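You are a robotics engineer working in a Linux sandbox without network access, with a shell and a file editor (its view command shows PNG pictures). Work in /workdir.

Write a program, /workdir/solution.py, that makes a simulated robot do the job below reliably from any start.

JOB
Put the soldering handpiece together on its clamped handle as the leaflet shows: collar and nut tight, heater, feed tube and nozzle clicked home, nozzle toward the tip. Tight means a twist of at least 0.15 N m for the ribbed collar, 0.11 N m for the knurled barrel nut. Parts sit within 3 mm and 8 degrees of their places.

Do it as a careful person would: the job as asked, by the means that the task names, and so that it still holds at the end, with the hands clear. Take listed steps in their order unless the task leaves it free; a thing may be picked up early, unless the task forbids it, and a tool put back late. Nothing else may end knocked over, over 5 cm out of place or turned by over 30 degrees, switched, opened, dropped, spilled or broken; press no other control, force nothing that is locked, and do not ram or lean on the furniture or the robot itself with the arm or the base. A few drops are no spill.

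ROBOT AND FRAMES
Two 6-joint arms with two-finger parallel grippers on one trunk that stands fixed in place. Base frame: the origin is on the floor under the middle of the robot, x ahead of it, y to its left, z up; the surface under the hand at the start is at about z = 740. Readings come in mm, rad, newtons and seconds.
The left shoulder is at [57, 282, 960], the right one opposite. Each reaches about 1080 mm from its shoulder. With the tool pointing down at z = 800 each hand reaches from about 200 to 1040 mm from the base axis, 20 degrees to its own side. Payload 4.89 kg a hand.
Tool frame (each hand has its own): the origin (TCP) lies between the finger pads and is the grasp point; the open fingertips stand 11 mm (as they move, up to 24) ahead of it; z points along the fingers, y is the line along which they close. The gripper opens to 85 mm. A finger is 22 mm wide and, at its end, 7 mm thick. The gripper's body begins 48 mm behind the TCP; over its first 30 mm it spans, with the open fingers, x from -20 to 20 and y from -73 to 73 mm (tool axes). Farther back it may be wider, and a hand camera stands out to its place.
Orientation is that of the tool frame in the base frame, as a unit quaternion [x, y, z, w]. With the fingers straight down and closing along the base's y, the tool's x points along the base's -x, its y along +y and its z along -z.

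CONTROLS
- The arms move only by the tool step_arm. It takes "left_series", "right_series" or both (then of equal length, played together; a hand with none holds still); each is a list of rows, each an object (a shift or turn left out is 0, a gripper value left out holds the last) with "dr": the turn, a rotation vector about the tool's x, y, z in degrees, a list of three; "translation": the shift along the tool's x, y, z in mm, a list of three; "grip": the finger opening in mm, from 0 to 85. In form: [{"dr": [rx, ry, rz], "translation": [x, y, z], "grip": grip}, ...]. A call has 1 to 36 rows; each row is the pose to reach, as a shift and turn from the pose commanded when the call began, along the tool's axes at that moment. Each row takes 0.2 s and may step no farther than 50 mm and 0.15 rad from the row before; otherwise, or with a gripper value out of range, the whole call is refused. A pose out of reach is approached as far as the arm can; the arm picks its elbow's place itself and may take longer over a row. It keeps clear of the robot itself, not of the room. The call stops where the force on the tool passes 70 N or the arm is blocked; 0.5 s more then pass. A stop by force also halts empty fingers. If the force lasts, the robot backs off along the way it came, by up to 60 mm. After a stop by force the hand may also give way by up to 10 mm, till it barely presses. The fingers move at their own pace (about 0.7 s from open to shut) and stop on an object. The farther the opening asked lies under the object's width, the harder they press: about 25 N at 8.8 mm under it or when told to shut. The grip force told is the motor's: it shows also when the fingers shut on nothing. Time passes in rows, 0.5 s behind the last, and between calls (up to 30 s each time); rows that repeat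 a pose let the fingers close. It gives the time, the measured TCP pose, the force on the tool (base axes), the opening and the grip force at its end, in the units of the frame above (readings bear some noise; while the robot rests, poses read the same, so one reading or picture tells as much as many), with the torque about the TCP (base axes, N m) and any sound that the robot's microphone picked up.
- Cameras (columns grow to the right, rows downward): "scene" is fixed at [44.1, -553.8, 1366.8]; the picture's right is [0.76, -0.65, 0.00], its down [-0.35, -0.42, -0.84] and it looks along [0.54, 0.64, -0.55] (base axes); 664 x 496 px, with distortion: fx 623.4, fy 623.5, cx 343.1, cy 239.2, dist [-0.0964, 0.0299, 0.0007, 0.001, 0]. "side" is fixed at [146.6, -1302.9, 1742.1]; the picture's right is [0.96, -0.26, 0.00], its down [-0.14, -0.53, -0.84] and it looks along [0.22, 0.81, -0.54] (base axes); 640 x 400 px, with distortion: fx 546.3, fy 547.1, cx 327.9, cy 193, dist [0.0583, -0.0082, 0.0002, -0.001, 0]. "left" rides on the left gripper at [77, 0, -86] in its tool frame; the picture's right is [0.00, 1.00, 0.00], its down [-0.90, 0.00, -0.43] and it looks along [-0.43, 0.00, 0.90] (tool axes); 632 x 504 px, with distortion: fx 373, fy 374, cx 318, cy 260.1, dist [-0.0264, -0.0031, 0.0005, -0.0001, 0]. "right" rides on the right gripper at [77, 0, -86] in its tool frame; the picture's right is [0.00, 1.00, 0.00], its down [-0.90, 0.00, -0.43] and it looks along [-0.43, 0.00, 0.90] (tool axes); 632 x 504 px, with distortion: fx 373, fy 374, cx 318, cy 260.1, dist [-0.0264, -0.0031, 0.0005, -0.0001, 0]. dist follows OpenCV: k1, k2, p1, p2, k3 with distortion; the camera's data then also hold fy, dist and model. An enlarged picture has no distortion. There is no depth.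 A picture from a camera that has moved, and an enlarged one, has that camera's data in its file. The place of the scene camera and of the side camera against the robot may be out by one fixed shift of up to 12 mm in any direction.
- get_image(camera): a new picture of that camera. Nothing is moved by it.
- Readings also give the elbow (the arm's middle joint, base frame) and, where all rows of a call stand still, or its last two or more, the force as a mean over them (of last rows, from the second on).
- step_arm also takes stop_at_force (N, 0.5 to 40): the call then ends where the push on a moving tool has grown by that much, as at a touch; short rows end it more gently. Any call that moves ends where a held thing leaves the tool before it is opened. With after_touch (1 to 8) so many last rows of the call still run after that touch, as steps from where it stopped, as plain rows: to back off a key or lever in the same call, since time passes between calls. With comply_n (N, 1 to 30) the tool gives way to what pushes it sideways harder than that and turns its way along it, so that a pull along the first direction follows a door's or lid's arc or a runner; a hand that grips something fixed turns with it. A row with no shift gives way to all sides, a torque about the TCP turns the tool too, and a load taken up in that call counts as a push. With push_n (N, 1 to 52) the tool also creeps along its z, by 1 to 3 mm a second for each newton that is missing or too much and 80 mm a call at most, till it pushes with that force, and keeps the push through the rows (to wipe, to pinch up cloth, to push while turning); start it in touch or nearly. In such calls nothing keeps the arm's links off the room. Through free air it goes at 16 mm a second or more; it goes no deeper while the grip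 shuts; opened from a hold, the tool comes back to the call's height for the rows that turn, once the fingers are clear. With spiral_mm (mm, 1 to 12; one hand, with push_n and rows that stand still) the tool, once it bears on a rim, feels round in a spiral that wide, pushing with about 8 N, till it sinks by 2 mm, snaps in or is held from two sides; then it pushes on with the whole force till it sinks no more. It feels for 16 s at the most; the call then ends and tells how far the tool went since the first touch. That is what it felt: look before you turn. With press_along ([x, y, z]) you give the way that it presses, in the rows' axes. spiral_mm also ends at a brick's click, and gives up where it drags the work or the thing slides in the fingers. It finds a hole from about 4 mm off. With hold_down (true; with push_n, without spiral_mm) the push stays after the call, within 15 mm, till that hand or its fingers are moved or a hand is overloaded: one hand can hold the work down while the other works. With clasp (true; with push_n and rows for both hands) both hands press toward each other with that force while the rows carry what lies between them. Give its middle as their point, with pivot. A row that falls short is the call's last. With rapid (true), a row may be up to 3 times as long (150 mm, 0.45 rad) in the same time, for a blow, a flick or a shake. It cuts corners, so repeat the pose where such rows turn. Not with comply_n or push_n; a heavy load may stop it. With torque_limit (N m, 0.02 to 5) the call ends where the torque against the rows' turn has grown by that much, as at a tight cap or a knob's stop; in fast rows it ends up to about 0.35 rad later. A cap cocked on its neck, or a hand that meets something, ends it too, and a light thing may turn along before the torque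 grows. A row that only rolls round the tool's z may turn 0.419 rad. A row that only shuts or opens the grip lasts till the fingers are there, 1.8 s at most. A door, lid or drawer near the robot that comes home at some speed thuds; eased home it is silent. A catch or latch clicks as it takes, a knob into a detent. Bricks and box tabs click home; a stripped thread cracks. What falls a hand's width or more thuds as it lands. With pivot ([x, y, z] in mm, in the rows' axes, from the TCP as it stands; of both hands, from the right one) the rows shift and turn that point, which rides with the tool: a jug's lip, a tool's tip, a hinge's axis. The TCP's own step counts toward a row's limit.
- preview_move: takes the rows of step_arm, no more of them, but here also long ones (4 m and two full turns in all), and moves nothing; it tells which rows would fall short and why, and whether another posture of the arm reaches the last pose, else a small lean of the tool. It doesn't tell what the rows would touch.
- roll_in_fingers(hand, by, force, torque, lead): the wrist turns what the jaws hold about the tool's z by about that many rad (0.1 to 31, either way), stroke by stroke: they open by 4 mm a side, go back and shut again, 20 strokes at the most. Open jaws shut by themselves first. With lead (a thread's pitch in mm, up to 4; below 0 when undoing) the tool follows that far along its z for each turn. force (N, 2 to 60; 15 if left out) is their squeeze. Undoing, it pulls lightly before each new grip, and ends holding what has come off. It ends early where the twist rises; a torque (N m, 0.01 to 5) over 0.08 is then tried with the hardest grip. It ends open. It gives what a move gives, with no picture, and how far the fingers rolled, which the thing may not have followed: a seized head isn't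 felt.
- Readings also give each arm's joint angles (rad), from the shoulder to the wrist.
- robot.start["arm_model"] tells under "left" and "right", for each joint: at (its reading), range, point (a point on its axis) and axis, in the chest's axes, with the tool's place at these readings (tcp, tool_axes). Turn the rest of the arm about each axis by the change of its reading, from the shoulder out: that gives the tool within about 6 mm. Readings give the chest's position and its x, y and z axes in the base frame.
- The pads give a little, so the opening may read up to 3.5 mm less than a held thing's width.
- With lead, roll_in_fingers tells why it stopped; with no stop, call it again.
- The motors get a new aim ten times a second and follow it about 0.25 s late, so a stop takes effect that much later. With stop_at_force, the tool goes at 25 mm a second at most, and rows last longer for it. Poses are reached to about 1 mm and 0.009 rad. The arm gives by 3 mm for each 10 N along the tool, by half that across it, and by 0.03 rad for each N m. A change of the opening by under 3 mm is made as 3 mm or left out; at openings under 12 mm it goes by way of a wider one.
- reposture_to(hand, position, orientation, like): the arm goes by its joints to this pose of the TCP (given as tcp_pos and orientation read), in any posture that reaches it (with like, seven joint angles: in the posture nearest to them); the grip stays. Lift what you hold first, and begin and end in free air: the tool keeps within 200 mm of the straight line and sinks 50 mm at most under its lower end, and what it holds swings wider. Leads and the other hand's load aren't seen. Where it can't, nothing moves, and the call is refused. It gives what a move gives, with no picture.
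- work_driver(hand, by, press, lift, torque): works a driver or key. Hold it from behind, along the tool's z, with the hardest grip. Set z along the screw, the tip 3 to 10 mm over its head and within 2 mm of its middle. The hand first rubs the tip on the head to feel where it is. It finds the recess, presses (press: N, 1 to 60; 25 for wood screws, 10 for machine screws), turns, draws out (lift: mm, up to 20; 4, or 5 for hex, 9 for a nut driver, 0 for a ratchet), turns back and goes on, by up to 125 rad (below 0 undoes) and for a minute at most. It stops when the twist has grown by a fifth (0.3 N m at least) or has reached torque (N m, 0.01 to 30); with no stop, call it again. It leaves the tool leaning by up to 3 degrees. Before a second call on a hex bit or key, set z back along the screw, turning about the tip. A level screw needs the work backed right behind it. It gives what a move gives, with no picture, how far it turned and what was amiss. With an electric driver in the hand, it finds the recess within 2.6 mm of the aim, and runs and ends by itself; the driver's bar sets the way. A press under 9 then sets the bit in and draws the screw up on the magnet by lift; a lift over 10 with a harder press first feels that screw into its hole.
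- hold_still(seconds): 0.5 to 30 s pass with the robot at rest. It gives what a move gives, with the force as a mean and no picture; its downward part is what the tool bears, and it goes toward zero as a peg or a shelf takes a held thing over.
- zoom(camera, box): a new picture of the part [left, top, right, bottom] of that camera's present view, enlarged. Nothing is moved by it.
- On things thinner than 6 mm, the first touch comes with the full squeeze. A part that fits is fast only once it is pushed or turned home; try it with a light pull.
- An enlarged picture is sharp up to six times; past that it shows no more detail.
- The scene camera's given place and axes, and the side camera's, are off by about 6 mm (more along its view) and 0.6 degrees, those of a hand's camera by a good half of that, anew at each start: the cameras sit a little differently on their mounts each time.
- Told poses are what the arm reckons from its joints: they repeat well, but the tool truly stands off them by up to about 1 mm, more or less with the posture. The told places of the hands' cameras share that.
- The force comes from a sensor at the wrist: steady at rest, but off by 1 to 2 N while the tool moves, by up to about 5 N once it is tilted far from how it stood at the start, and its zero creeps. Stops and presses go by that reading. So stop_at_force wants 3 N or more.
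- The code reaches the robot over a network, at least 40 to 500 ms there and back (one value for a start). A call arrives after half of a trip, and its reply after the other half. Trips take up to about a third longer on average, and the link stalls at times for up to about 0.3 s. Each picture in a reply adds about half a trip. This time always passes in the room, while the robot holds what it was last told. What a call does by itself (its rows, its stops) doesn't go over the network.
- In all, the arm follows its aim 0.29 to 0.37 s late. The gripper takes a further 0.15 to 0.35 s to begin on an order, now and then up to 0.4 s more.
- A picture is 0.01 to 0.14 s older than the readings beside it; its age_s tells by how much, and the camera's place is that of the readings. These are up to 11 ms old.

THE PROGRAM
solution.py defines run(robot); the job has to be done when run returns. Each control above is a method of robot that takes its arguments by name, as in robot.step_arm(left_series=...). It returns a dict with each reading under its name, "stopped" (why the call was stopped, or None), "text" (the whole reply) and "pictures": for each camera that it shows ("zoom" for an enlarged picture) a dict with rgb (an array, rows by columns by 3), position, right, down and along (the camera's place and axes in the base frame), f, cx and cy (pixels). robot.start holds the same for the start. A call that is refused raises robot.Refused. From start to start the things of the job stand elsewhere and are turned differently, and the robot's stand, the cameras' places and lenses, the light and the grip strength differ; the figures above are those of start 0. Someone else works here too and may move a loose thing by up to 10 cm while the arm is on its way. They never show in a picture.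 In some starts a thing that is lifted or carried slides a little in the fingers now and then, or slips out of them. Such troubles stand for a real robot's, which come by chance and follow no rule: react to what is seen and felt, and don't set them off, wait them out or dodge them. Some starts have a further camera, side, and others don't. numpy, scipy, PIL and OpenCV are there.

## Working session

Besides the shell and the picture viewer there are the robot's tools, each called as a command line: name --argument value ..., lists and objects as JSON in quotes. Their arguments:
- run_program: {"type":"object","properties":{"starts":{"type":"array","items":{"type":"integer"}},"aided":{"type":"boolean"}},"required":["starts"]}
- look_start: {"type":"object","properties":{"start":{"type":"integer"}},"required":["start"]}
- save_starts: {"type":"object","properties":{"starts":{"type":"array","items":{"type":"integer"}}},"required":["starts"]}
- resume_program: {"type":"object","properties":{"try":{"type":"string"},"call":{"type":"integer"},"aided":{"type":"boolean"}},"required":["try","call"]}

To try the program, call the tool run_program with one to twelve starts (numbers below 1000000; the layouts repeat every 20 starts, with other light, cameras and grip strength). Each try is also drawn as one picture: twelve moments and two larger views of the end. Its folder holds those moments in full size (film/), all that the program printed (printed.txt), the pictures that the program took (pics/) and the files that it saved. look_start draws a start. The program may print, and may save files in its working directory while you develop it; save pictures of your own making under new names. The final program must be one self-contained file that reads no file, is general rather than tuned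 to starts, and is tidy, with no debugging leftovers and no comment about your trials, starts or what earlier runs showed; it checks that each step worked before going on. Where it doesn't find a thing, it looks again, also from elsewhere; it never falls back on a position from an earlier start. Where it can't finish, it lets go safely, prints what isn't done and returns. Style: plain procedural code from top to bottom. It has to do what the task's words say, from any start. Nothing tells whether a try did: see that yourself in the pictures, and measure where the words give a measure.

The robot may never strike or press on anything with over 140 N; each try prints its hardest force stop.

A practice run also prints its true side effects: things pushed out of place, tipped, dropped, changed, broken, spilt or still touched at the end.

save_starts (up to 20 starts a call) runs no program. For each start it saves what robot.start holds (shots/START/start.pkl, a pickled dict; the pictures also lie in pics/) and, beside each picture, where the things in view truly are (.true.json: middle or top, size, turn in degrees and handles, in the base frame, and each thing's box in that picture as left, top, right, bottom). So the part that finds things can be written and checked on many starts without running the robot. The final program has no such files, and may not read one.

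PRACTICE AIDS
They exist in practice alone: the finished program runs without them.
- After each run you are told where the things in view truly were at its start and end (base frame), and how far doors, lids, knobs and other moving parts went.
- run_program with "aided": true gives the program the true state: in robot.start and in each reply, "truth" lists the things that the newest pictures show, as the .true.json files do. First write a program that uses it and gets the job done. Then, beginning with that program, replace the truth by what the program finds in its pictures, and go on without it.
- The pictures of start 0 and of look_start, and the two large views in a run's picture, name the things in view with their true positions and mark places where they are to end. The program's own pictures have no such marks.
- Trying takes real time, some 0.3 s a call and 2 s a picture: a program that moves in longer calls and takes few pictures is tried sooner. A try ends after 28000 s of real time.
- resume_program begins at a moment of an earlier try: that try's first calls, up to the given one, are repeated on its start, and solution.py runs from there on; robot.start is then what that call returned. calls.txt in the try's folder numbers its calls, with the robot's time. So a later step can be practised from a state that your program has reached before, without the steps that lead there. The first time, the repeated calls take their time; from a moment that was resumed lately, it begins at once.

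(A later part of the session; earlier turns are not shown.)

run_program --starts '[89,90,91,92,93,94,95,96,97,98,99,100]' --aided true

```text
start 89: the program ran to its end; ended at 1930 s after 836 calls; force stops 0; side effects: none; picture: runs/023_start89/film.png
truly, at the start (base frame, mm): feed bracket middle [556.0, -209.0, 744.0], turned -29.0 degrees; brass spacer middle [496.0, -51.0, 747.0], turned 45.0 degrees; soldering tip middle [550.0, 240.0, 776.0], turned 90.0 degrees; steel barrel middle [430.0, -52.0, 765.0], turned 5.0 degrees; ceramic heater middle [610.0, 240.0, 787.0], turned -90.0 degrees; ribbed collar middle [641.0, 108.0, 753.0], turned -56.0 degrees; knurled barrel nut middle [487.0, -140.0, 747.0], turned -14.0 degrees; feed tube middle [625.0, -100.0, 780.0], turned -90.0 degrees; bent nozzle middle [616.0, -160.0, 772.0], turned 0.0 degrees; orange-banded potentiometer middle [529.0, -313.0, 761.0], turned -90.0 degrees; orange-sleeved lead middle [637.0, -313.0, 760.0]; blue-banded potentiometer middle [529.0, -359.0, 761.0], turned -90.0 degrees; blue-sleeved lead middle [637.0, -359.0, 760.0]; purple-banded potentiometer middle [529.0, -405.0, 761.0], turned -90.0 degrees; purple-sleeved lead middle [637.0, -405.0, 760.0]; red-banded potentiometer middle [529.0, -451.0, 761.0], turned -90.0 degrees
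truly, at the end (base frame, mm): feed bracket middle [560.0, 19.0, 856.0], turned -89.0 degrees; brass spacer middle [560.0, 30.0, 899.0], turned 93.0 degrees; soldering tip middle [560.0, 30.0, 935.0], turned 62.0 degrees; steel barrel middle [560.0, 30.0, 917.0], turned 1.0 degrees; ceramic heater middle [560.0, 30.0, 895.0], turned -147.0 degrees; ribbed collar middle [560.0, 30.0, 876.0], turned -91.0 degrees; knurled barrel nut middle [560.0, 30.0, 892.0], turned 35.0 degrees; feed tube middle [561.0, 3.0, 884.0], turned -43.0 degrees; bent nozzle middle [562.0, 11.0, 932.0], turned -97.0 degrees; orange-banded potentiometer middle [529.0, -313.0, 761.0], turned -90.0 degrees; blue-banded potentiometer middle [529.0, -359.0, 761.0], turned -90.0 degrees; purple-banded potentiometer middle [529.0, -405.0, 761.0], turned -90.0 degrees; red-banded potentiometer middle [529.0, -451.0, 761.0], turned -90.0 degrees; green-banded potentiometer middle [529.0, -497.0, 761.0], turned -90.0 degrees; orange-sleeved lead middle [637.0, -313.0, 760.0]; blue-sleeved lead middle [637.0, -359.0, 760.0]
#113 Setback: the bracket was let go for practice.
#397 Setback: the collar was let go for practice.
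#547 Setback: the tip was let go for practice.
#628 Setback: the tip and its place are not seen clearly.
#836 The handpiece is assembled.

start 90: the program ran to its end; ended at 2022 s after 855 calls; force stops 0; side effects: none; picture: runs/023_start90/film.png
truly, at the start (base frame, mm): feed bracket middle [499.0, -9.0, 744.0], turned 114.0 degrees; brass spacer middle [529.0, 359.0, 747.0], turned -151.0 degrees; soldering tip middle [650.0, 340.0, 776.0], turned 90.0 degrees; steel barrel middle [756.0, 178.0, 765.0], turned -76.0 degrees; ceramic heater middle [710.0, 340.0, 787.0], turned -90.0 degrees; ribbed collar middle [786.0, 73.0, 753.0], turned -43.0 degrees; knurled barrel nut middle [549.0, 168.0, 747.0], turned 82.0 degrees; feed tube middle [725.0, 0.0, 780.0], turned -90.0 degrees; bent nozzle middle [716.0, -60.0, 772.0], turned 0.0 degrees; orange-banded potentiometer middle [629.0, -213.0, 761.0], turned -90.0 degrees; blue-banded potentiometer middle [629.0, -259.0, 761.0], turned -90.0 degrees; purple-banded potentiometer middle [629.0, -305.0, 761.0], turned -90.0 degrees; orange-sleeved lead middle [737.0, -213.0, 760.0]; blue-sleeved lead middle [737.0, -259.0, 760.0]; red-banded potentiometer middle [629.0, -351.0, 761.0], turned -90.0 degrees
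truly, at the end (base frame, mm): feed bracket middle [660.0, 119.0, 856.0], turned -89.0 degrees; brass spacer middle [660.0, 130.0, 899.0], turned -167.0 degrees; soldering tip middle [660.0, 130.0, 935.0], turned 75.0 degrees; steel barrel middle [660.0, 130.0, 917.0], turned -116.0 degrees; ceramic heater middle [660.0, 130.0, 895.0], turned -106.0 degrees; ribbed collar middle [660.0, 130.0, 876.0], turned -134.0 degrees; knurled barrel nut middle [660.0, 130.0, 892.0], turned 178.0 degrees; feed tube middle [661.0, 102.0, 884.0], turned -32.0 degrees; bent nozzle middle [660.0, 111.0, 932.0], turned -89.0 degrees; red-banded potentiometer middle [629.0, -351.0, 761.0], turned -90.0 degrees; purple-banded potentiometer middle [629.0, -305.0, 761.0], turned -90.0 degrees; green-banded potentiometer middle [629.0, -397.0, 761.0], turned -90.0 degrees; blue-banded potentiometer middle [629.0, -259.0, 761.0], turned -90.0 degrees; orange-banded potentiometer middle [629.0, -213.0, 761.0], turned -90.0 degrees
#125 Setback: the bracket was let go for practice.
#354 Setback: the barrel was let go for practice.
#460 Setback: the nut is no longer where it was.
#539 Setback: the nut was let go for practice.
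#706 Setback: the nozzle was let go for practice.
#855 The handpiece is assembled.

start 91: the program ran to its end; ended at 2278 s after 1105 calls; force stops 0; side effects: none; picture: runs/023_start91/film.png
truly, at the start (base frame, mm): feed bracket middle [529.0, -138.0, 744.0], turned -57.0 degrees; brass spacer middle [776.0, 250.0, 747.0], turned -90.0 degrees; soldering tip middle [650.0, 290.0, 776.0], turned 90.0 degrees; steel barrel middle [642.0, -69.0, 765.0], turned 69.0 degrees; ceramic heater middle [710.0, 290.0, 787.0], turned -90.0 degrees; ribbed collar middle [819.0, -1.0, 753.0], turned 43.0 degrees; knurled barrel nut middle [575.0, 119.0, 747.0], turned -46.0 degrees; feed tube middle [725.0, -50.0, 780.0], turned -90.0 degrees; bent nozzle middle [716.0, -110.0, 772.0], turned 0.0 degrees; orange-banded potentiometer middle [629.0, -263.0, 761.0], turned -90.0 degrees; blue-banded potentiometer middle [629.0, -309.0, 761.0], turned -90.0 degrees; orange-sleeved lead middle [737.0, -263.0, 760.0]; purple-banded potentiometer middle [629.0, -355.0, 761.0], turned -90.0 degrees; blue-sleeved lead middle [737.0, -309.0, 760.0]; red-banded potentiometer middle [629.0, -401.0, 761.0], turned -90.0 degrees; purple-sleeved lead middle [737.0, -355.0, 760.0]
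truly, at the end (base frame, mm): feed bracket middle [660.0, 68.0, 856.0], turned -90.0 degrees; soldering tip middle [660.0, 80.0, 935.0], turned 73.0 degrees; steel barrel middle [660.0, 80.0, 917.0], turned -27.0 degrees; ceramic heater middle [660.0, 80.0, 895.0], turned -106.0 degrees; ribbed collar middle [660.0, 80.0, 876.0], turned -20.0 degrees; knurled barrel nut middle [660.0, 80.0, 892.0], turned 4.0 degrees; feed tube middle [660.0, 52.0, 884.0], turned -172.0 degrees; bent nozzle middle [691.0, -103.0, 744.0], turned 14.0 degrees; blue-banded potentiometer middle [629.0, -309.0, 761.0], turned -90.0 degrees; purple-banded potentiometer middle [629.0, -355.0, 761.0], turned -90.0 degrees; orange-banded potentiometer middle [629.0, -263.0, 761.0], turned -90.0 degrees; red-banded potentiometer middle [629.0, -401.0, 761.0], turned -90.0 degrees; green-banded potentiometer middle [629.0, -447.0, 761.0], turned -90.0 degrees
#120 Setback: the bracket was let go for practice.
#226 Setback: the collar was let go for practice.
#364 Setback: the spacer was let go for practice.
#491 Setback: the barrel was let go for practice.
#657 Setback: the tube was let go for practice.
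#812 Setback: the nozzle was let go for practice.
#882 Setback: there is no room to take the nozzle.
#953 Setback: there is no room to take the nozzle.
#1022 Setback: there is no room to take the nozzle.
#1093 Setback: there is no room to take the nozzle.
#1099 Giving up: the nozzle could not be fitted.
#1105 Not done: nozzle.

start 92: the program ran to its end; ended at 2418 s after 1179 calls; force stops 0; side effects: none; picture: runs/023_start92/film.png
truly, at the start (base frame, mm): feed bracket middle [709.0, -113.0, 744.0], turned 87.0 degrees; brass spacer middle [595.0, 19.0, 755.0], turned -17.0 degrees; soldering tip middle [550.0, 240.0, 776.0], turned 90.0 degrees; steel barrel middle [707.0, -8.0, 765.0], turned 145.0 degrees; ceramic heater middle [610.0, 240.0, 787.0], turned -90.0 degrees; ribbed collar middle [497.0, 51.0, 753.0], turned 81.0 degrees; knurled barrel nut middle [515.0, -41.0, 747.0], turned 95.0 degrees; feed tube middle [625.0, -100.0, 780.0], turned -90.0 degrees; bent nozzle middle [616.0, -160.0, 772.0], turned 0.0 degrees; leaflet middle [859.0, 51.0, 873.0], turned -93.0 degrees; tub of rivets middle [871.0, 409.0, 769.0], turned -77.0 degrees; orange-banded potentiometer middle [529.0, -313.0, 761.0], turned -90.0 degrees; orange-sleeved lead middle [637.0, -313.0, 760.0]; blue-banded potentiometer middle [529.0, -359.0, 761.0], turned -90.0 degrees; tub of springs middle [875.0, 477.0, 769.0], turned -90.0 degrees; blue-sleeved lead middle [637.0, -359.0, 760.0]
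truly, at the end (base frame, mm): feed bracket middle [560.0, 18.0, 856.0], turned -90.0 degrees; brass spacer middle [560.0, 30.0, 899.0], turned 134.0 degrees; soldering tip middle [560.0, 30.0, 935.0], turned 73.0 degrees; steel barrel middle [560.0, 30.0, 917.0], turned 135.0 degrees; ceramic heater middle [560.0, 30.0, 895.0], turned -12.0 degrees; ribbed collar middle [560.0, 30.0, 876.0], turned 118.0 degrees; knurled barrel nut middle [113.0, 116.0, 59.0], turned -69.0 degrees; feed tube middle [625.0, -100.0, 780.0], turned -90.0 degrees; bent nozzle middle [616.0, -160.0, 772.0], turned 0.0 degrees; orange-banded potentiometer middle [529.0, -313.0, 761.0], turned -90.0 degrees; blue-banded potentiometer middle [529.0, -359.0, 761.0], turned -90.0 degrees; purple-banded potentiometer middle [529.0, -405.0, 761.0], turned -90.0 degrees; red-banded potentiometer middle [529.0, -451.0, 761.0], turned -90.0 degrees; green-banded potentiometer middle [529.0, -497.0, 761.0], turned -90.0 degrees; orange-sleeved lead middle [637.0, -313.0, 760.0]; blue-sleeved lead middle [637.0, -359.0, 760.0]
#94 Setback: the heater was let go for practice.
#191 Setback: the bracket is no longer where it was.
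#268 Setback: the bracket was let go for practice.
#477 Setback: the collar was let go for practice.
#690 Setback: the nut was let go for practice.
#811 Setback: the nut is not to be seen.
#922 Setback: the nut is not to be seen.
#1047 Setback: the nut is not to be seen.
#1167 Setback: the nut is not to be seen.
#1173 Giving up: the nut could not be fitted.
#1179 Not done: nut, tube, nozzle.

start 93: the program ran to its end; ended at 1064 s after 611 calls; force stops 0; side effects: none; picture: runs/023_start93/film.png
truly, at the start (base frame, mm): feed bracket middle [689.0, 36.0, 744.0], turned 124.0 degrees; brass spacer middle [411.0, -28.0, 747.0], turned 52.0 degrees; soldering tip middle [550.0, 240.0, 776.0], turned 90.0 degrees; steel barrel middle [513.0, -67.0, 765.0], turned -5.0 degrees; ceramic heater middle [610.0, 240.0, 787.0], turned -90.0 degrees; ribbed collar middle [684.0, -20.0, 753.0], turned 78.0 degrees; knurled barrel nut middle [550.0, -155.0, 747.0], turned 63.0 degrees; feed tube middle [625.0, -100.0, 780.0], turned -90.0 degrees; bent nozzle middle [616.0, -160.0, 772.0], turned 0.0 degrees; leaflet middle [832.0, 88.0, 873.0], turned -90.0 degrees; orange-banded potentiometer middle [529.0, -313.0, 761.0], turned -90.0 degrees; orange-sleeved lead middle [637.0, -313.0, 760.0]; blue-banded potentiometer middle [529.0, -359.0, 761.0], turned -90.0 degrees; blue-sleeved lead middle [637.0, -359.0, 760.0]; purple-banded potentiometer middle [529.0, -405.0, 761.0], turned -90.0 degrees; tub of rivets middle [871.0, 409.0, 769.0], turned -77.0 degrees
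truly, at the end (base frame, mm): feed bracket middle [560.0, 19.0, 856.0], turned -90.0 degrees; brass spacer middle [411.0, -28.0, 747.0], turned 52.0 degrees; soldering tip middle [550.0, 240.0, 776.0], turned 90.0 degrees; steel barrel middle [513.0, -67.0, 765.0], turned -5.0 degrees; ceramic heater middle [560.0, 30.0, 895.0], turned -121.0 degrees; ribbed collar middle [561.0, -46.0, 753.0], turned 154.0 degrees; knurled barrel nut middle [550.0, -155.0, 747.0], turned 63.0 degrees; feed tube middle [625.0, -100.0, 780.0], turned -90.0 degrees; bent nozzle middle [616.0, -160.0, 772.0], turned 0.0 degrees; orange-banded potentiometer middle [529.0, -313.0, 761.0], turned -90.0 degrees; blue-banded potentiometer middle [529.0, -359.0, 761.0], turned -90.0 degrees; purple-banded potentiometer middle [529.0, -405.0, 761.0], turned -90.0 degrees; red-banded potentiometer middle [529.0, -451.0, 761.0], turned -90.0 degrees; green-banded potentiometer middle [529.0, -497.0, 761.0], turned -90.0 degrees; orange-sleeved lead middle [637.0, -313.0, 760.0]; blue-sleeved lead middle [637.0, -359.0, 760.0]
#86 Setback: the heater was let go for practice.
#199 Setback: the bracket was let go for practice.
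#323 Setback: the collar was let go for practice.
#393 Setback: there is no room to take the collar.
#461 Setback: there is no room to take the collar.
#530 Setback: there is no room to take the collar.
#599 Setback: there is no room to take the collar.
#605 Giving up: the collar could not be fitted.
#611 Not done: collar, spacer, tip, barrel, nut, tube, nozzle.

start 94: the program ran to its end; ended at 3252 s after 1592 calls; force stops 0; side effects: none; picture: runs/023_start94/film.png
truly, at the start (base frame, mm): feed bracket middle [667.0, -32.0, 744.0], turned 36.0 degrees; brass spacer middle [455.0, 329.0, 747.0], turned -78.0 degrees; soldering tip middle [550.0, 240.0, 776.0], turned 90.0 degrees; steel barrel middle [719.0, 315.0, 765.0], turned -45.0 degrees; ceramic heater middle [610.0, 240.0, 787.0], turned -90.0 degrees; ribbed collar middle [329.0, -25.0, 753.0], turned 131.0 degrees; knurled barrel nut middle [489.0, -51.0, 747.0], turned 86.0 degrees; feed tube middle [625.0, -100.0, 780.0], turned -90.0 degrees; bent nozzle middle [616.0, -160.0, 772.0], turned 0.0 degrees; orange-banded potentiometer middle [529.0, -313.0, 761.0], turned -90.0 degrees; blue-banded potentiometer middle [529.0, -359.0, 761.0], turned -90.0 degrees; orange-sleeved lead middle [637.0, -313.0, 760.0]; tub of rivets middle [871.0, 409.0, 769.0], turned -77.0 degrees; blue-sleeved lead middle [637.0, -359.0, 760.0]; purple-banded potentiometer middle [529.0, -405.0, 761.0], turned -90.0 degrees; tub of springs middle [875.0, 477.0, 769.0], turned -90.0 degrees
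truly, at the end (base frame, mm): feed bracket middle [560.0, 19.0, 856.0], turned -89.0 degrees; brass spacer middle [560.0, 30.0, 899.0], turned -107.0 degrees; soldering tip middle [560.0, 30.0, 935.0], turned 47.0 degrees; steel barrel middle [560.0, 30.0, 917.0], turned -111.0 degrees; ceramic heater middle [560.0, 30.0, 895.0], turned -59.0 degrees; ribbed collar middle [560.0, 30.0, 876.0], turned -171.0 degrees; knurled barrel nut middle [560.0, 30.0, 892.0], turned 153.0 degrees; feed tube middle [560.0, 2.0, 884.0], turned -50.0 degrees; bent nozzle middle [504.0, -184.0, 745.0], turned 12.0 degrees; orange-banded potentiometer middle [529.0, -313.0, 761.0], turned -90.0 degrees; blue-banded potentiometer middle [529.0, -359.0, 761.0], turned -90.0 degrees; purple-banded potentiometer middle [529.0, -405.0, 761.0], turned -90.0 degrees; red-banded potentiometer middle [529.0, -451.0, 761.0], turned -90.0 degrees; green-banded potentiometer middle [529.0, -497.0, 761.0], turned -90.0 degrees; orange-sleeved lead middle [637.0, -313.0, 760.0]; blue-sleeved lead middle [637.0, -359.0, 760.0]
#86 Setback: the heater was let go for practice.
#187 Setback: the bracket is no longer where it was.
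#263 Setback: the bracket was let go for practice.
#544 Setback: the tip was let go for practice.
#656 Setback: the barrel was let go for practice.
#762 Setback: the nut was let go for practice.
#892 Setback: the tube was let go for practice.
#1014 Setback: the nozzle was let go for practice.
#1163 Setback: the nozzle is not to be seen.
#1302 Setback: the nozzle is not to be seen.
#1441 Setback: the nozzle is not to be seen.
#1580 Setback: the nozzle is not to be seen.
#1586 Giving up: the nozzle could not be fitted.
#1592 Not done: nozzle.

start 95: the program ran to its end; ended at 566 s after 407 calls; force stops 1, the hardest at 70 N; side effects: none; picture: runs/023_start95/film.png
truly, at the start (base frame, mm): feed bracket middle [331.0, 65.0, 744.0], turned -78.0 degrees; brass spacer middle [503.0, -146.0, 747.0], turned 137.0 degrees; soldering tip middle [550.0, 240.0, 776.0], turned 90.0 degrees; steel barrel middle [636.0, -43.0, 765.0], turned 159.0 degrees; ceramic heater middle [610.0, 240.0, 787.0], turned -90.0 degrees; ribbed collar middle [705.0, -222.0, 753.0], turned -74.0 degrees; knurled barrel nut middle [385.0, -142.0, 747.0], turned 102.0 degrees; feed tube middle [625.0, -100.0, 780.0], turned -90.0 degrees; bent nozzle middle [616.0, -160.0, 772.0], turned 0.0 degrees; orange-banded potentiometer middle [529.0, -313.0, 761.0], turned -90.0 degrees; orange-sleeved lead middle [637.0, -313.0, 760.0]; blue-banded potentiometer middle [529.0, -359.0, 761.0], turned -90.0 degrees; blue-sleeved lead middle [637.0, -359.0, 760.0]; purple-banded potentiometer middle [529.0, -405.0, 761.0], turned -90.0 degrees; purple-sleeved lead middle [637.0, -405.0, 760.0]; red-banded potentiometer middle [529.0, -451.0, 761.0], turned -90.0 degrees
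truly, at the end (base frame, mm): feed bracket middle [331.0, 65.0, 744.0], turned -78.0 degrees; brass spacer middle [503.0, -146.0, 747.0], turned 137.0 degrees; soldering tip middle [550.0, 240.0, 776.0], turned 90.0 degrees; steel barrel middle [636.0, -43.0, 765.0], turned 159.0 degrees; ceramic heater middle [578.0, 95.0, 749.0], turned 159.0 degrees; ribbed collar middle [705.0, -222.0, 753.0], turned -74.0 degrees; knurled barrel nut middle [385.0, -142.0, 747.0], turned 102.0 degrees; feed tube middle [625.0, -100.0, 780.0], turned -90.0 degrees; bent nozzle middle [616.0, -160.0, 772.0], turned 0.0 degrees; orange-banded potentiometer middle [529.0, -313.0, 761.0], turned -90.0 degrees; blue-banded potentiometer middle [529.0, -359.0, 761.0], turned -90.0 degrees; purple-banded potentiometer middle [529.0, -405.0, 761.0], turned -90.0 degrees; red-banded potentiometer middle [529.0, -451.0, 761.0], turned -90.0 degrees; green-banded potentiometer middle [529.0, -497.0, 761.0], turned -90.0 degrees; orange-sleeved lead middle [637.0, -313.0, 760.0]; blue-sleeved lead middle [637.0, -359.0, 760.0]
#86 Setback: the heater was let go for practice.
#161 Setback: the fingers missed the heater.
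#240 Setback: the fingers missed the heater.
#317 Setback: the fingers missed the heater.
#394 Setback: the fingers missed the heater.
#401 Giving up: the heater could not be fitted.
#407 Not done: heater, bracket, collar, spacer, tip, barrel, nut, tube, nozzle.

start 96: the program ran to its end; ended at 1252 s after 578 calls; force stops 0; side effects: none; picture: runs/023_start96/film.png
truly, at the start (base frame, mm): feed bracket middle [640.0, 76.0, 744.0], turned -112.0 degrees; brass spacer middle [431.0, 160.0, 747.0], turned 86.0 degrees; soldering tip middle [550.0, 290.0, 776.0], turned 90.0 degrees; steel barrel middle [554.0, 229.0, 773.0], turned -51.0 degrees; ceramic heater middle [610.0, 290.0, 787.0], turned -90.0 degrees; ribbed collar middle [436.0, -74.0, 753.0], turned 90.0 degrees; knurled barrel nut middle [417.0, 27.0, 747.0], turned -128.0 degrees; feed tube middle [625.0, -50.0, 780.0], turned -90.0 degrees; bent nozzle middle [616.0, -110.0, 772.0], turned 0.0 degrees; orange-banded potentiometer middle [529.0, -263.0, 761.0], turned -90.0 degrees; orange-sleeved lead middle [637.0, -263.0, 760.0]; leaflet middle [841.0, -9.0, 873.0], turned -98.0 degrees; blue-banded potentiometer middle [529.0, -309.0, 761.0], turned -90.0 degrees; blue-sleeved lead middle [637.0, -309.0, 760.0]; purple-banded potentiometer middle [529.0, -355.0, 761.0], turned -90.0 degrees; three-way plug middle [740.0, -267.0, 745.0], turned -90.0 degrees
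truly, at the end (base frame, mm): feed bracket middle [560.0, 69.0, 856.0], turned -90.0 degrees; brass spacer middle [560.0, 80.0, 899.0], turned 153.0 degrees; soldering tip middle [560.0, 80.0, 935.0], turned 134.0 degrees; steel barrel middle [560.0, 80.0, 917.0], turned -68.0 degrees; ceramic heater middle [560.0, 80.0, 895.0], turned -105.0 degrees; ribbed collar middle [560.0, 80.0, 876.0], turned -172.0 degrees; knurled barrel nut middle [560.0, 80.0, 892.0], turned -58.0 degrees; feed tube middle [560.0, 52.0, 884.0], turned -29.0 degrees; bent nozzle middle [560.0, 61.0, 932.0], turned -89.0 degrees; blue-banded potentiometer middle [529.0, -309.0, 761.0], turned -90.0 degrees; purple-banded potentiometer middle [529.0, -355.0, 761.0], turned -90.0 degrees; orange-banded potentiometer middle [529.0, -263.0, 761.0], turned -90.0 degrees; red-banded potentiometer middle [529.0, -401.0, 761.0], turned -90.0 degrees; green-banded potentiometer middle [529.0, -447.0, 761.0], turned -90.0 degrees; blue-sleeved lead middle [637.0, -309.0, 760.0]; purple-sleeved lead middle [637.0, -355.0, 760.0]
#107 Setback: the heater does not enter.
#145 Setback: the bracket was let go for practice.
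#344 Setback: the tip was let go for practice.
#578 The handpiece is assembled.

start 97: the program ran to its end; ended at 760 s after 409 calls; force stops 0; side effects: none; picture: runs/023_start97/film.png
truly, at the start (base frame, mm): feed bracket middle [644.0, 23.0, 744.0], turned 61.0 degrees; brass spacer middle [439.0, 85.0, 747.0], turned 147.0 degrees; soldering tip middle [550.0, 240.0, 776.0], turned 90.0 degrees; steel barrel middle [657.0, -32.0, 765.0], turned -170.0 degrees; ceramic heater middle [610.0, 240.0, 787.0], turned -90.0 degrees; ribbed collar middle [416.0, -132.0, 753.0], turned 130.0 degrees; knurled barrel nut middle [360.0, -80.0, 747.0], turned 53.0 degrees; feed tube middle [625.0, -100.0, 780.0], turned -90.0 degrees; bent nozzle middle [616.0, -160.0, 772.0], turned 0.0 degrees; orange-banded potentiometer middle [529.0, -313.0, 761.0], turned -90.0 degrees; orange-sleeved lead middle [637.0, -313.0, 760.0]; blue-banded potentiometer middle [529.0, -359.0, 761.0], turned -90.0 degrees; blue-sleeved lead middle [637.0, -359.0, 760.0]; purple-banded potentiometer middle [529.0, -405.0, 761.0], turned -90.0 degrees; purple-sleeved lead middle [637.0, -405.0, 760.0]; red-banded potentiometer middle [529.0, -451.0, 761.0], turned -90.0 degrees
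truly, at the end (base frame, mm): feed bracket middle [587.0, 107.0, 749.0], turned 133.0 degrees; brass spacer middle [439.0, 85.0, 747.0], turned 147.0 degrees; soldering tip middle [550.0, 240.0, 776.0], turned 90.0 degrees; steel barrel middle [657.0, -32.0, 765.0], turned -170.0 degrees; ceramic heater middle [560.0, 30.0, 895.0], turned -120.0 degrees; ribbed collar middle [416.0, -132.0, 753.0], turned 130.0 degrees; knurled barrel nut middle [360.0, -80.0, 747.0], turned 53.0 degrees; feed tube middle [625.0, -100.0, 780.0], turned -90.0 degrees; bent nozzle middle [616.0, -160.0, 772.0], turned 0.0 degrees; orange-banded potentiometer middle [529.0, -313.0, 761.0], turned -90.0 degrees; blue-banded potentiometer middle [529.0, -359.0, 761.0], turned -90.0 degrees; purple-banded potentiometer middle [529.0, -405.0, 761.0], turned -90.0 degrees; red-banded potentiometer middle [529.0, -451.0, 761.0], turned -90.0 degrees; green-banded potentiometer middle [529.0, -497.0, 761.0], turned -90.0 degrees; orange-sleeved lead middle [637.0, -313.0, 760.0]; blue-sleeved lead middle [637.0, -359.0, 760.0]
#129 Setback: the bracket was let go for practice.
#196 Setback: there is no room to take the bracket.
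#263 Setback: there is no room to take the bracket.
#330 Setback: there is no room to take the bracket.
#397 Setback: there is no room to take the bracket.
#403 Giving up: the bracket could not be fitted.
#409 Not done: bracket, collar, spacer, tip, barrel, nut, tube, nozzle.

start 98: the program ran to its end; ended at 2166 s after 1065 calls; force stops 0; side effects: none; picture: runs/023_start98/film.png
truly, at the start (base frame, mm): feed bracket middle [761.0, 29.0, 744.0], turned -118.0 degrees; brass spacer middle [572.0, 279.0, 747.0], turned -132.0 degrees; soldering tip middle [650.0, 290.0, 776.0], turned 90.0 degrees; steel barrel middle [779.0, 169.0, 765.0], turned -43.0 degrees; ceramic heater middle [710.0, 290.0, 787.0], turned -90.0 degrees; ribbed collar middle [761.0, -166.0, 753.0], turned -4.0 degrees; knurled barrel nut middle [666.0, -71.0, 747.0], turned 42.0 degrees; feed tube middle [725.0, -50.0, 780.0], turned -90.0 degrees; bent nozzle middle [716.0, -110.0, 772.0], turned 0.0 degrees; orange-banded potentiometer middle [629.0, -263.0, 761.0], turned -90.0 degrees; blue-banded potentiometer middle [629.0, -309.0, 761.0], turned -90.0 degrees; orange-sleeved lead middle [737.0, -263.0, 760.0]; purple-banded potentiometer middle [629.0, -355.0, 761.0], turned -90.0 degrees; blue-sleeved lead middle [737.0, -309.0, 760.0]; red-banded potentiometer middle [629.0, -401.0, 761.0], turned -90.0 degrees; purple-sleeved lead middle [737.0, -355.0, 760.0]
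truly, at the end (base frame, mm): feed bracket middle [660.0, 68.0, 856.0], turned -90.0 degrees; brass spacer middle [660.0, 80.0, 899.0], turned -149.0 degrees; soldering tip middle [660.0, 80.0, 935.0], turned 64.0 degrees; steel barrel middle [660.0, 80.0, 917.0], turned 32.0 degrees; ceramic heater middle [660.0, 80.0, 895.0], turned -105.0 degrees; ribbed collar middle [660.0, 80.0, 876.0], turned 136.0 degrees; knurled barrel nut middle [660.0, 80.0, 892.0], turned 86.0 degrees; feed tube middle [661.0, 52.0, 884.0], turned -71.0 degrees; bent nozzle middle [661.0, 60.0, 932.0], turned -93.0 degrees; blue-banded potentiometer middle [629.0, -309.0, 761.0], turned -90.0 degrees; purple-banded potentiometer middle [629.0, -355.0, 761.0], turned -90.0 degrees; orange-banded potentiometer middle [629.0, -263.0, 761.0], turned -90.0 degrees; red-banded potentiometer middle [629.0, -401.0, 761.0], turned -90.0 degrees; green-banded potentiometer middle [629.0, -447.0, 761.0], turned -90.0 degrees
#116 Setback: the bracket was let go for practice.
#215 Setback: the right arm does not reach its aim.
#395 Setback: the spacer was let go for practice.
#503 Setback: the tip was let go for practice.
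#610 Setback: the barrel was let go for practice.
#796 Setback: the tube was let go for practice.
#910 Setback: the nozzle was let go for practice.
#1065 The handpiece is assembled.

start 99: the program ran to its end; ended at 1213 s after 652 calls; force stops 0; side effects: none; picture: runs/023_start99/film.png
truly, at the start (base frame, mm): feed bracket middle [746.0, 80.0, 744.0], turned -64.0 degrees; brass spacer middle [775.0, -87.0, 747.0], turned -75.0 degrees; soldering tip middle [650.0, 240.0, 776.0], turned 90.0 degrees; steel barrel middle [787.0, 251.0, 765.0], turned -116.0 degrees; ceramic heater middle [710.0, 240.0, 787.0], turned -90.0 degrees; ribbed collar middle [590.0, 105.0, 753.0], turned 166.0 degrees; knurled barrel nut middle [559.0, 44.0, 747.0], turned 55.0 degrees; feed tube middle [725.0, -100.0, 780.0], turned -90.0 degrees; bent nozzle middle [716.0, -160.0, 772.0], turned 0.0 degrees; orange-banded potentiometer middle [629.0, -313.0, 761.0], turned -90.0 degrees; orange-sleeved lead middle [737.0, -313.0, 760.0]; blue-banded potentiometer middle [629.0, -359.0, 761.0], turned -90.0 degrees; blue-sleeved lead middle [737.0, -359.0, 760.0]; leaflet middle [923.0, -12.0, 873.0], turned -82.0 degrees; purple-banded potentiometer middle [629.0, -405.0, 761.0], turned -90.0 degrees
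truly, at the end (base frame, mm): feed bracket middle [650.0, 24.0, 865.0], turned -150.0 degrees; brass spacer middle [775.0, -87.0, 747.0], turned -75.0 degrees; soldering tip middle [650.0, 240.0, 776.0], turned 90.0 degrees; steel barrel middle [787.0, 251.0, 765.0], turned -116.0 degrees; ceramic heater middle [660.0, 30.0, 895.0], turned -105.0 degrees; ribbed collar middle [590.0, 105.0, 753.0], turned 166.0 degrees; knurled barrel nut middle [559.0, 44.0, 747.0], turned 55.0 degrees; feed tube middle [725.0, -100.0, 780.0], turned -90.0 degrees; bent nozzle middle [716.0, -160.0, 772.0], turned 0.0 degrees; orange-banded potentiometer middle [629.0, -313.0, 761.0], turned -90.0 degrees; blue-banded potentiometer middle [629.0, -359.0, 761.0], turned -90.0 degrees; purple-banded potentiometer middle [629.0, -405.0, 761.0], turned -90.0 degrees; red-banded potentiometer middle [629.0, -451.0, 761.0], turned -90.0 degrees; green-banded potentiometer middle [629.0, -497.0, 761.0], turned -90.0 degrees
#113 Setback: the bracket was let go for practice.
#247 Setback: the bracket is not to be seen.
#381 Setback: the bracket is not to be seen.
#515 Setback: the bracket is not to be seen.
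#640 Setback: the bracket is not to be seen.
#646 Giving up: the bracket could not be fitted.
#652 Not done: bracket, collar, spacer, tip, barrel, nut, tube, nozzle.

start 100: the program ran to its end; ended at 1180 s after 683 calls; force stops 0; side effects: none; picture: runs/023_start100/film.png
truly, at the start (base frame, mm): feed bracket middle [477.0, -17.0, 744.0], turned 106.0 degrees; brass spacer middle [559.0, -130.0, 747.0], turned -82.0 degrees; soldering tip middle [550.0, 240.0, 776.0], turned 90.0 degrees; steel barrel middle [590.0, 185.0, 773.0], turned -31.0 degrees; ceramic heater middle [610.0, 240.0, 787.0], turned -90.0 degrees; ribbed collar middle [633.0, -17.0, 753.0], turned -8.0 degrees; knurled barrel nut middle [418.0, -128.0, 747.0], turned -124.0 degrees; feed tube middle [625.0, -100.0, 780.0], turned -90.0 degrees; bent nozzle middle [616.0, -160.0, 772.0], turned 0.0 degrees; orange-banded potentiometer middle [529.0, -313.0, 761.0], turned -90.0 degrees; tub of rivets middle [871.0, 409.0, 769.0], turned -77.0 degrees; orange-sleeved lead middle [637.0, -313.0, 760.0]; tub of springs middle [875.0, 477.0, 769.0], turned -90.0 degrees; blue-banded potentiometer middle [529.0, -359.0, 761.0], turned -90.0 degrees; blue-sleeved lead middle [637.0, -359.0, 760.0]; tub of washers middle [871.0, 545.0, 769.0], turned -103.0 degrees
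truly, at the end (base frame, mm): feed bracket middle [560.0, 19.0, 856.0], turned -93.0 degrees; brass spacer middle [559.0, -130.0, 747.0], turned -82.0 degrees; soldering tip middle [550.0, 240.0, 776.0], turned 90.0 degrees; steel barrel middle [590.0, 185.0, 773.0], turned -31.0 degrees; ceramic heater middle [560.0, 30.0, 895.0], turned -121.0 degrees; ribbed collar middle [743.0, -93.0, 753.0], turned -167.0 degrees; knurled barrel nut middle [418.0, -128.0, 747.0], turned -124.0 degrees; feed tube middle [625.0, -100.0, 780.0], turned -90.0 degrees; bent nozzle middle [616.0, -160.0, 772.0], turned 0.0 degrees; orange-banded potentiometer middle [529.0, -313.0, 761.0], turned -90.0 degrees; blue-banded potentiometer middle [529.0, -359.0, 761.0], turned -90.0 degrees; purple-banded potentiometer middle [529.0, -405.0, 761.0], turned -90.0 degrees; red-banded potentiometer middle [529.0, -451.0, 761.0], turned -90.0 degrees; green-banded potentiometer middle [529.0, -497.0, 761.0], turned -90.0 degrees; orange-sleeved lead middle [637.0, -313.0, 760.0]; blue-sleeved lead middle [637.0, -359.0, 760.0]
#94 Setback: the heater was let go for practice.
#200 Setback: the bracket was let go for practice.
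#384 Setback: the collar was let go for practice.
#454 Setback: there is no room to take the collar.
#531 Setback: there is no room to take the collar.
#601 Setback: there is no room to take the collar.
#671 Setback: there is no room to take the collar.
#677 Giving up: the collar could not be fitted.
#683 Not done: collar, spacer, tip, barrel, nut, tube, nozzle.
```

```bash
cd /workdir && grep -c "^dropped" runs/023*/log.txt | tr '\n' ' '; echo; for s in 91 93 94 95 97 99 100; do echo "== $s"; grep -E "^(dropped|truth|found|way|Setback)" runs/023_start$s/log.txt | tail -n 14 | head -n 8 | cut -c1-140; ls runs/023_start$s/ | grep round | tail -n 3 | tr '\n' ' '; done; python3 - <<'E'
import cv2,numpy as np,glob
ims=[]
for s in (91,93,95,97,100):
    fs=sorted(glob.glob(f'/workdir/runs/023_start{s}/d*round.jpg'),key=lambda f:int(f.split('/')[-1][1:].split('_')[0]))[-3:]
    ims.append(np.vstack([cv2.resize(cv2.imread(f)[::-1,::-1],(380,303)) for f in fs]))
cv2.imwrite('/workdir/tmp/m.png',np.hstack(ims))
E
```

```text
runs/023_start100/log.txt:3 runs/023_start89/log.txt:3 runs/023_start90/log.txt:4 runs/023_start91/log.txt:6 runs/023_start92/log.txt:4 runs/023_start93/log.txt:3 runs/023_start94/log.txt:7 runs/023_start95/log.txt:1 runs/023_start96/log.txt:2 runs/023_start97/log.txt:1 runs/023_start98/log.txt:6 runs/023_start99/log.txt:1 
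== 91
dropped nozzle 2 24 [ 728.37 -110.07  896.22]
Setback: the nozzle was let go for practice.
found nozzle 0.69 [ 698.95 -102.04  746.2 ] tilt 98
truth nozzle [691.0, -103.0, 744.0] 97 14.0
Setback: there is no room to take the nozzle.
found nozzle 0.68 [ 699.13 -101.77  745.36] tilt 98
truth nozzle [691.0, -103.0, 744.0] 97 14.0
Setback: there is no room to take the nozzle.
d947_round.jpg d949_round.jpg d951_round.jpg == 93
found tube 0.77 [ 623.51 -100.92  779.15] tilt 0
found nozzle 0.73 [ 623.5  -161.05  771.24] tilt 0
found collar 0.83 [560.88 -45.61 752.03] tilt 110
truth collar [561.0, -46.0, 753.0] 110 154.0
Setback: there is no room to take the collar.
found spacer 0.94 [410.1  -28.42 746.85] tilt 0
found nut 0.94 [ 548.83 -155.71  746.75] tilt 0
found barrel 0.90 [511.64 -68.   764.1 ] tilt 0
d594_round.jpg d596_round.jpg d598_round.jpg == 94
truth tube [599.0, -70.0, 750.0] 103 93.0
way tube stage right 6.5 slant 6 20 [48.58  0.    6.31] 18 24 over -107 spin 0
way tube fit right 2.6 slant 20 70 [-39.58   0.    38.49] 24 21 over 0 spin 0
way nozzle fit right 0.9 slant 0 0 [ 3.   0.  29.9] 24 21 over 0 spin 0
dropped nozzle 6 24 [ 627.16 -159.55 1027.59]
Setback: the nozzle was let go for practice.
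truth nozzle [504.0, -184.0, 745.0] 70 12.0
Setback: the nozzle is not to be seen.
d955_round.jpg d957_round.jpg d959_round.jpg == 95
way heater stage left 2.8 slant 7 1 [34.    0.   23.35] 16 19 over -110 spin 0
Setback: the fingers missed the heater.
found nut 0.93 [ 384.54 -142.31  747.72] tilt 0
found spacer 0.93 [ 502.96 -145.71  747.82] tilt 0
found barrel 0.90 [635.03 -42.75 765.07] tilt 0
found collar 0.84 [ 705.87 -222.59  753.04] tilt 110
found bracket 0.83 [328.75  76.55 744.22] tilt 0
found tube 0.77 [ 624.52 -100.    780.12] tilt 0
d381_round.jpg d383_round.jpg d385_round.jpg == 97
found nozzle 0.73 [ 624.26 -162.02  771.18] tilt 0
found bracket 0.62 [595.31  98.82 751.88] tilt 90
truth bracket [587.0, 107.0, 749.0] 90 133.0
Setback: there is no room to take the bracket.
found spacer 0.93 [438.32  83.16 746.78] tilt 0
found nut 0.93 [361.37 -81.67 746.68] tilt 0
found barrel 0.90 [656.53 -34.03 764.03] tilt 0
found tip 0.77 [550.99 238.57 775.53] tilt 0
d392_round.jpg d394_round.jpg d396_round.jpg == 99
found barrel 0.89 [788.73 251.84 764.92] tilt 0
found tube 0.83 [ 725.62 -100.43  779.97] tilt 0
found collar 0.82 [590.32 105.75 752.89] tilt 110
found tip 0.73 [651.03 240.81 776.42] tilt 0
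found nozzle 0.72 [ 725.48 -160.6   772.07] tilt 0
found nut 0.93 [559.13  44.13 747.57] tilt 0
found spacer 0.91 [776.12 -87.01 747.67] tilt 0
found barrel 0.89 [788.76 251.87 764.92] tilt 0
d591_round.jpg d593_round.jpg d595_round.jpg == 100
found tip 0.73 [550.84 240.64 776.68] tilt 0
found nozzle 0.71 [ 624.56 -160.73  772.32] tilt 0
found collar 0.77 [743.28 -93.52 752.87] tilt 100
truth collar [743.0, -93.0, 753.0] 100 -167.0
Setback: there is no room to take the collar.
found spacer 0.91 [ 558.8  -130.45  747.93] tilt 0
found nut 0.91 [ 417.24 -128.72  747.83] tilt 0
found barrel 0.89 [591.08 185.47 773.18] tilt 0
d665_round.jpg d667_round.jpg d669_round.jpg 
```

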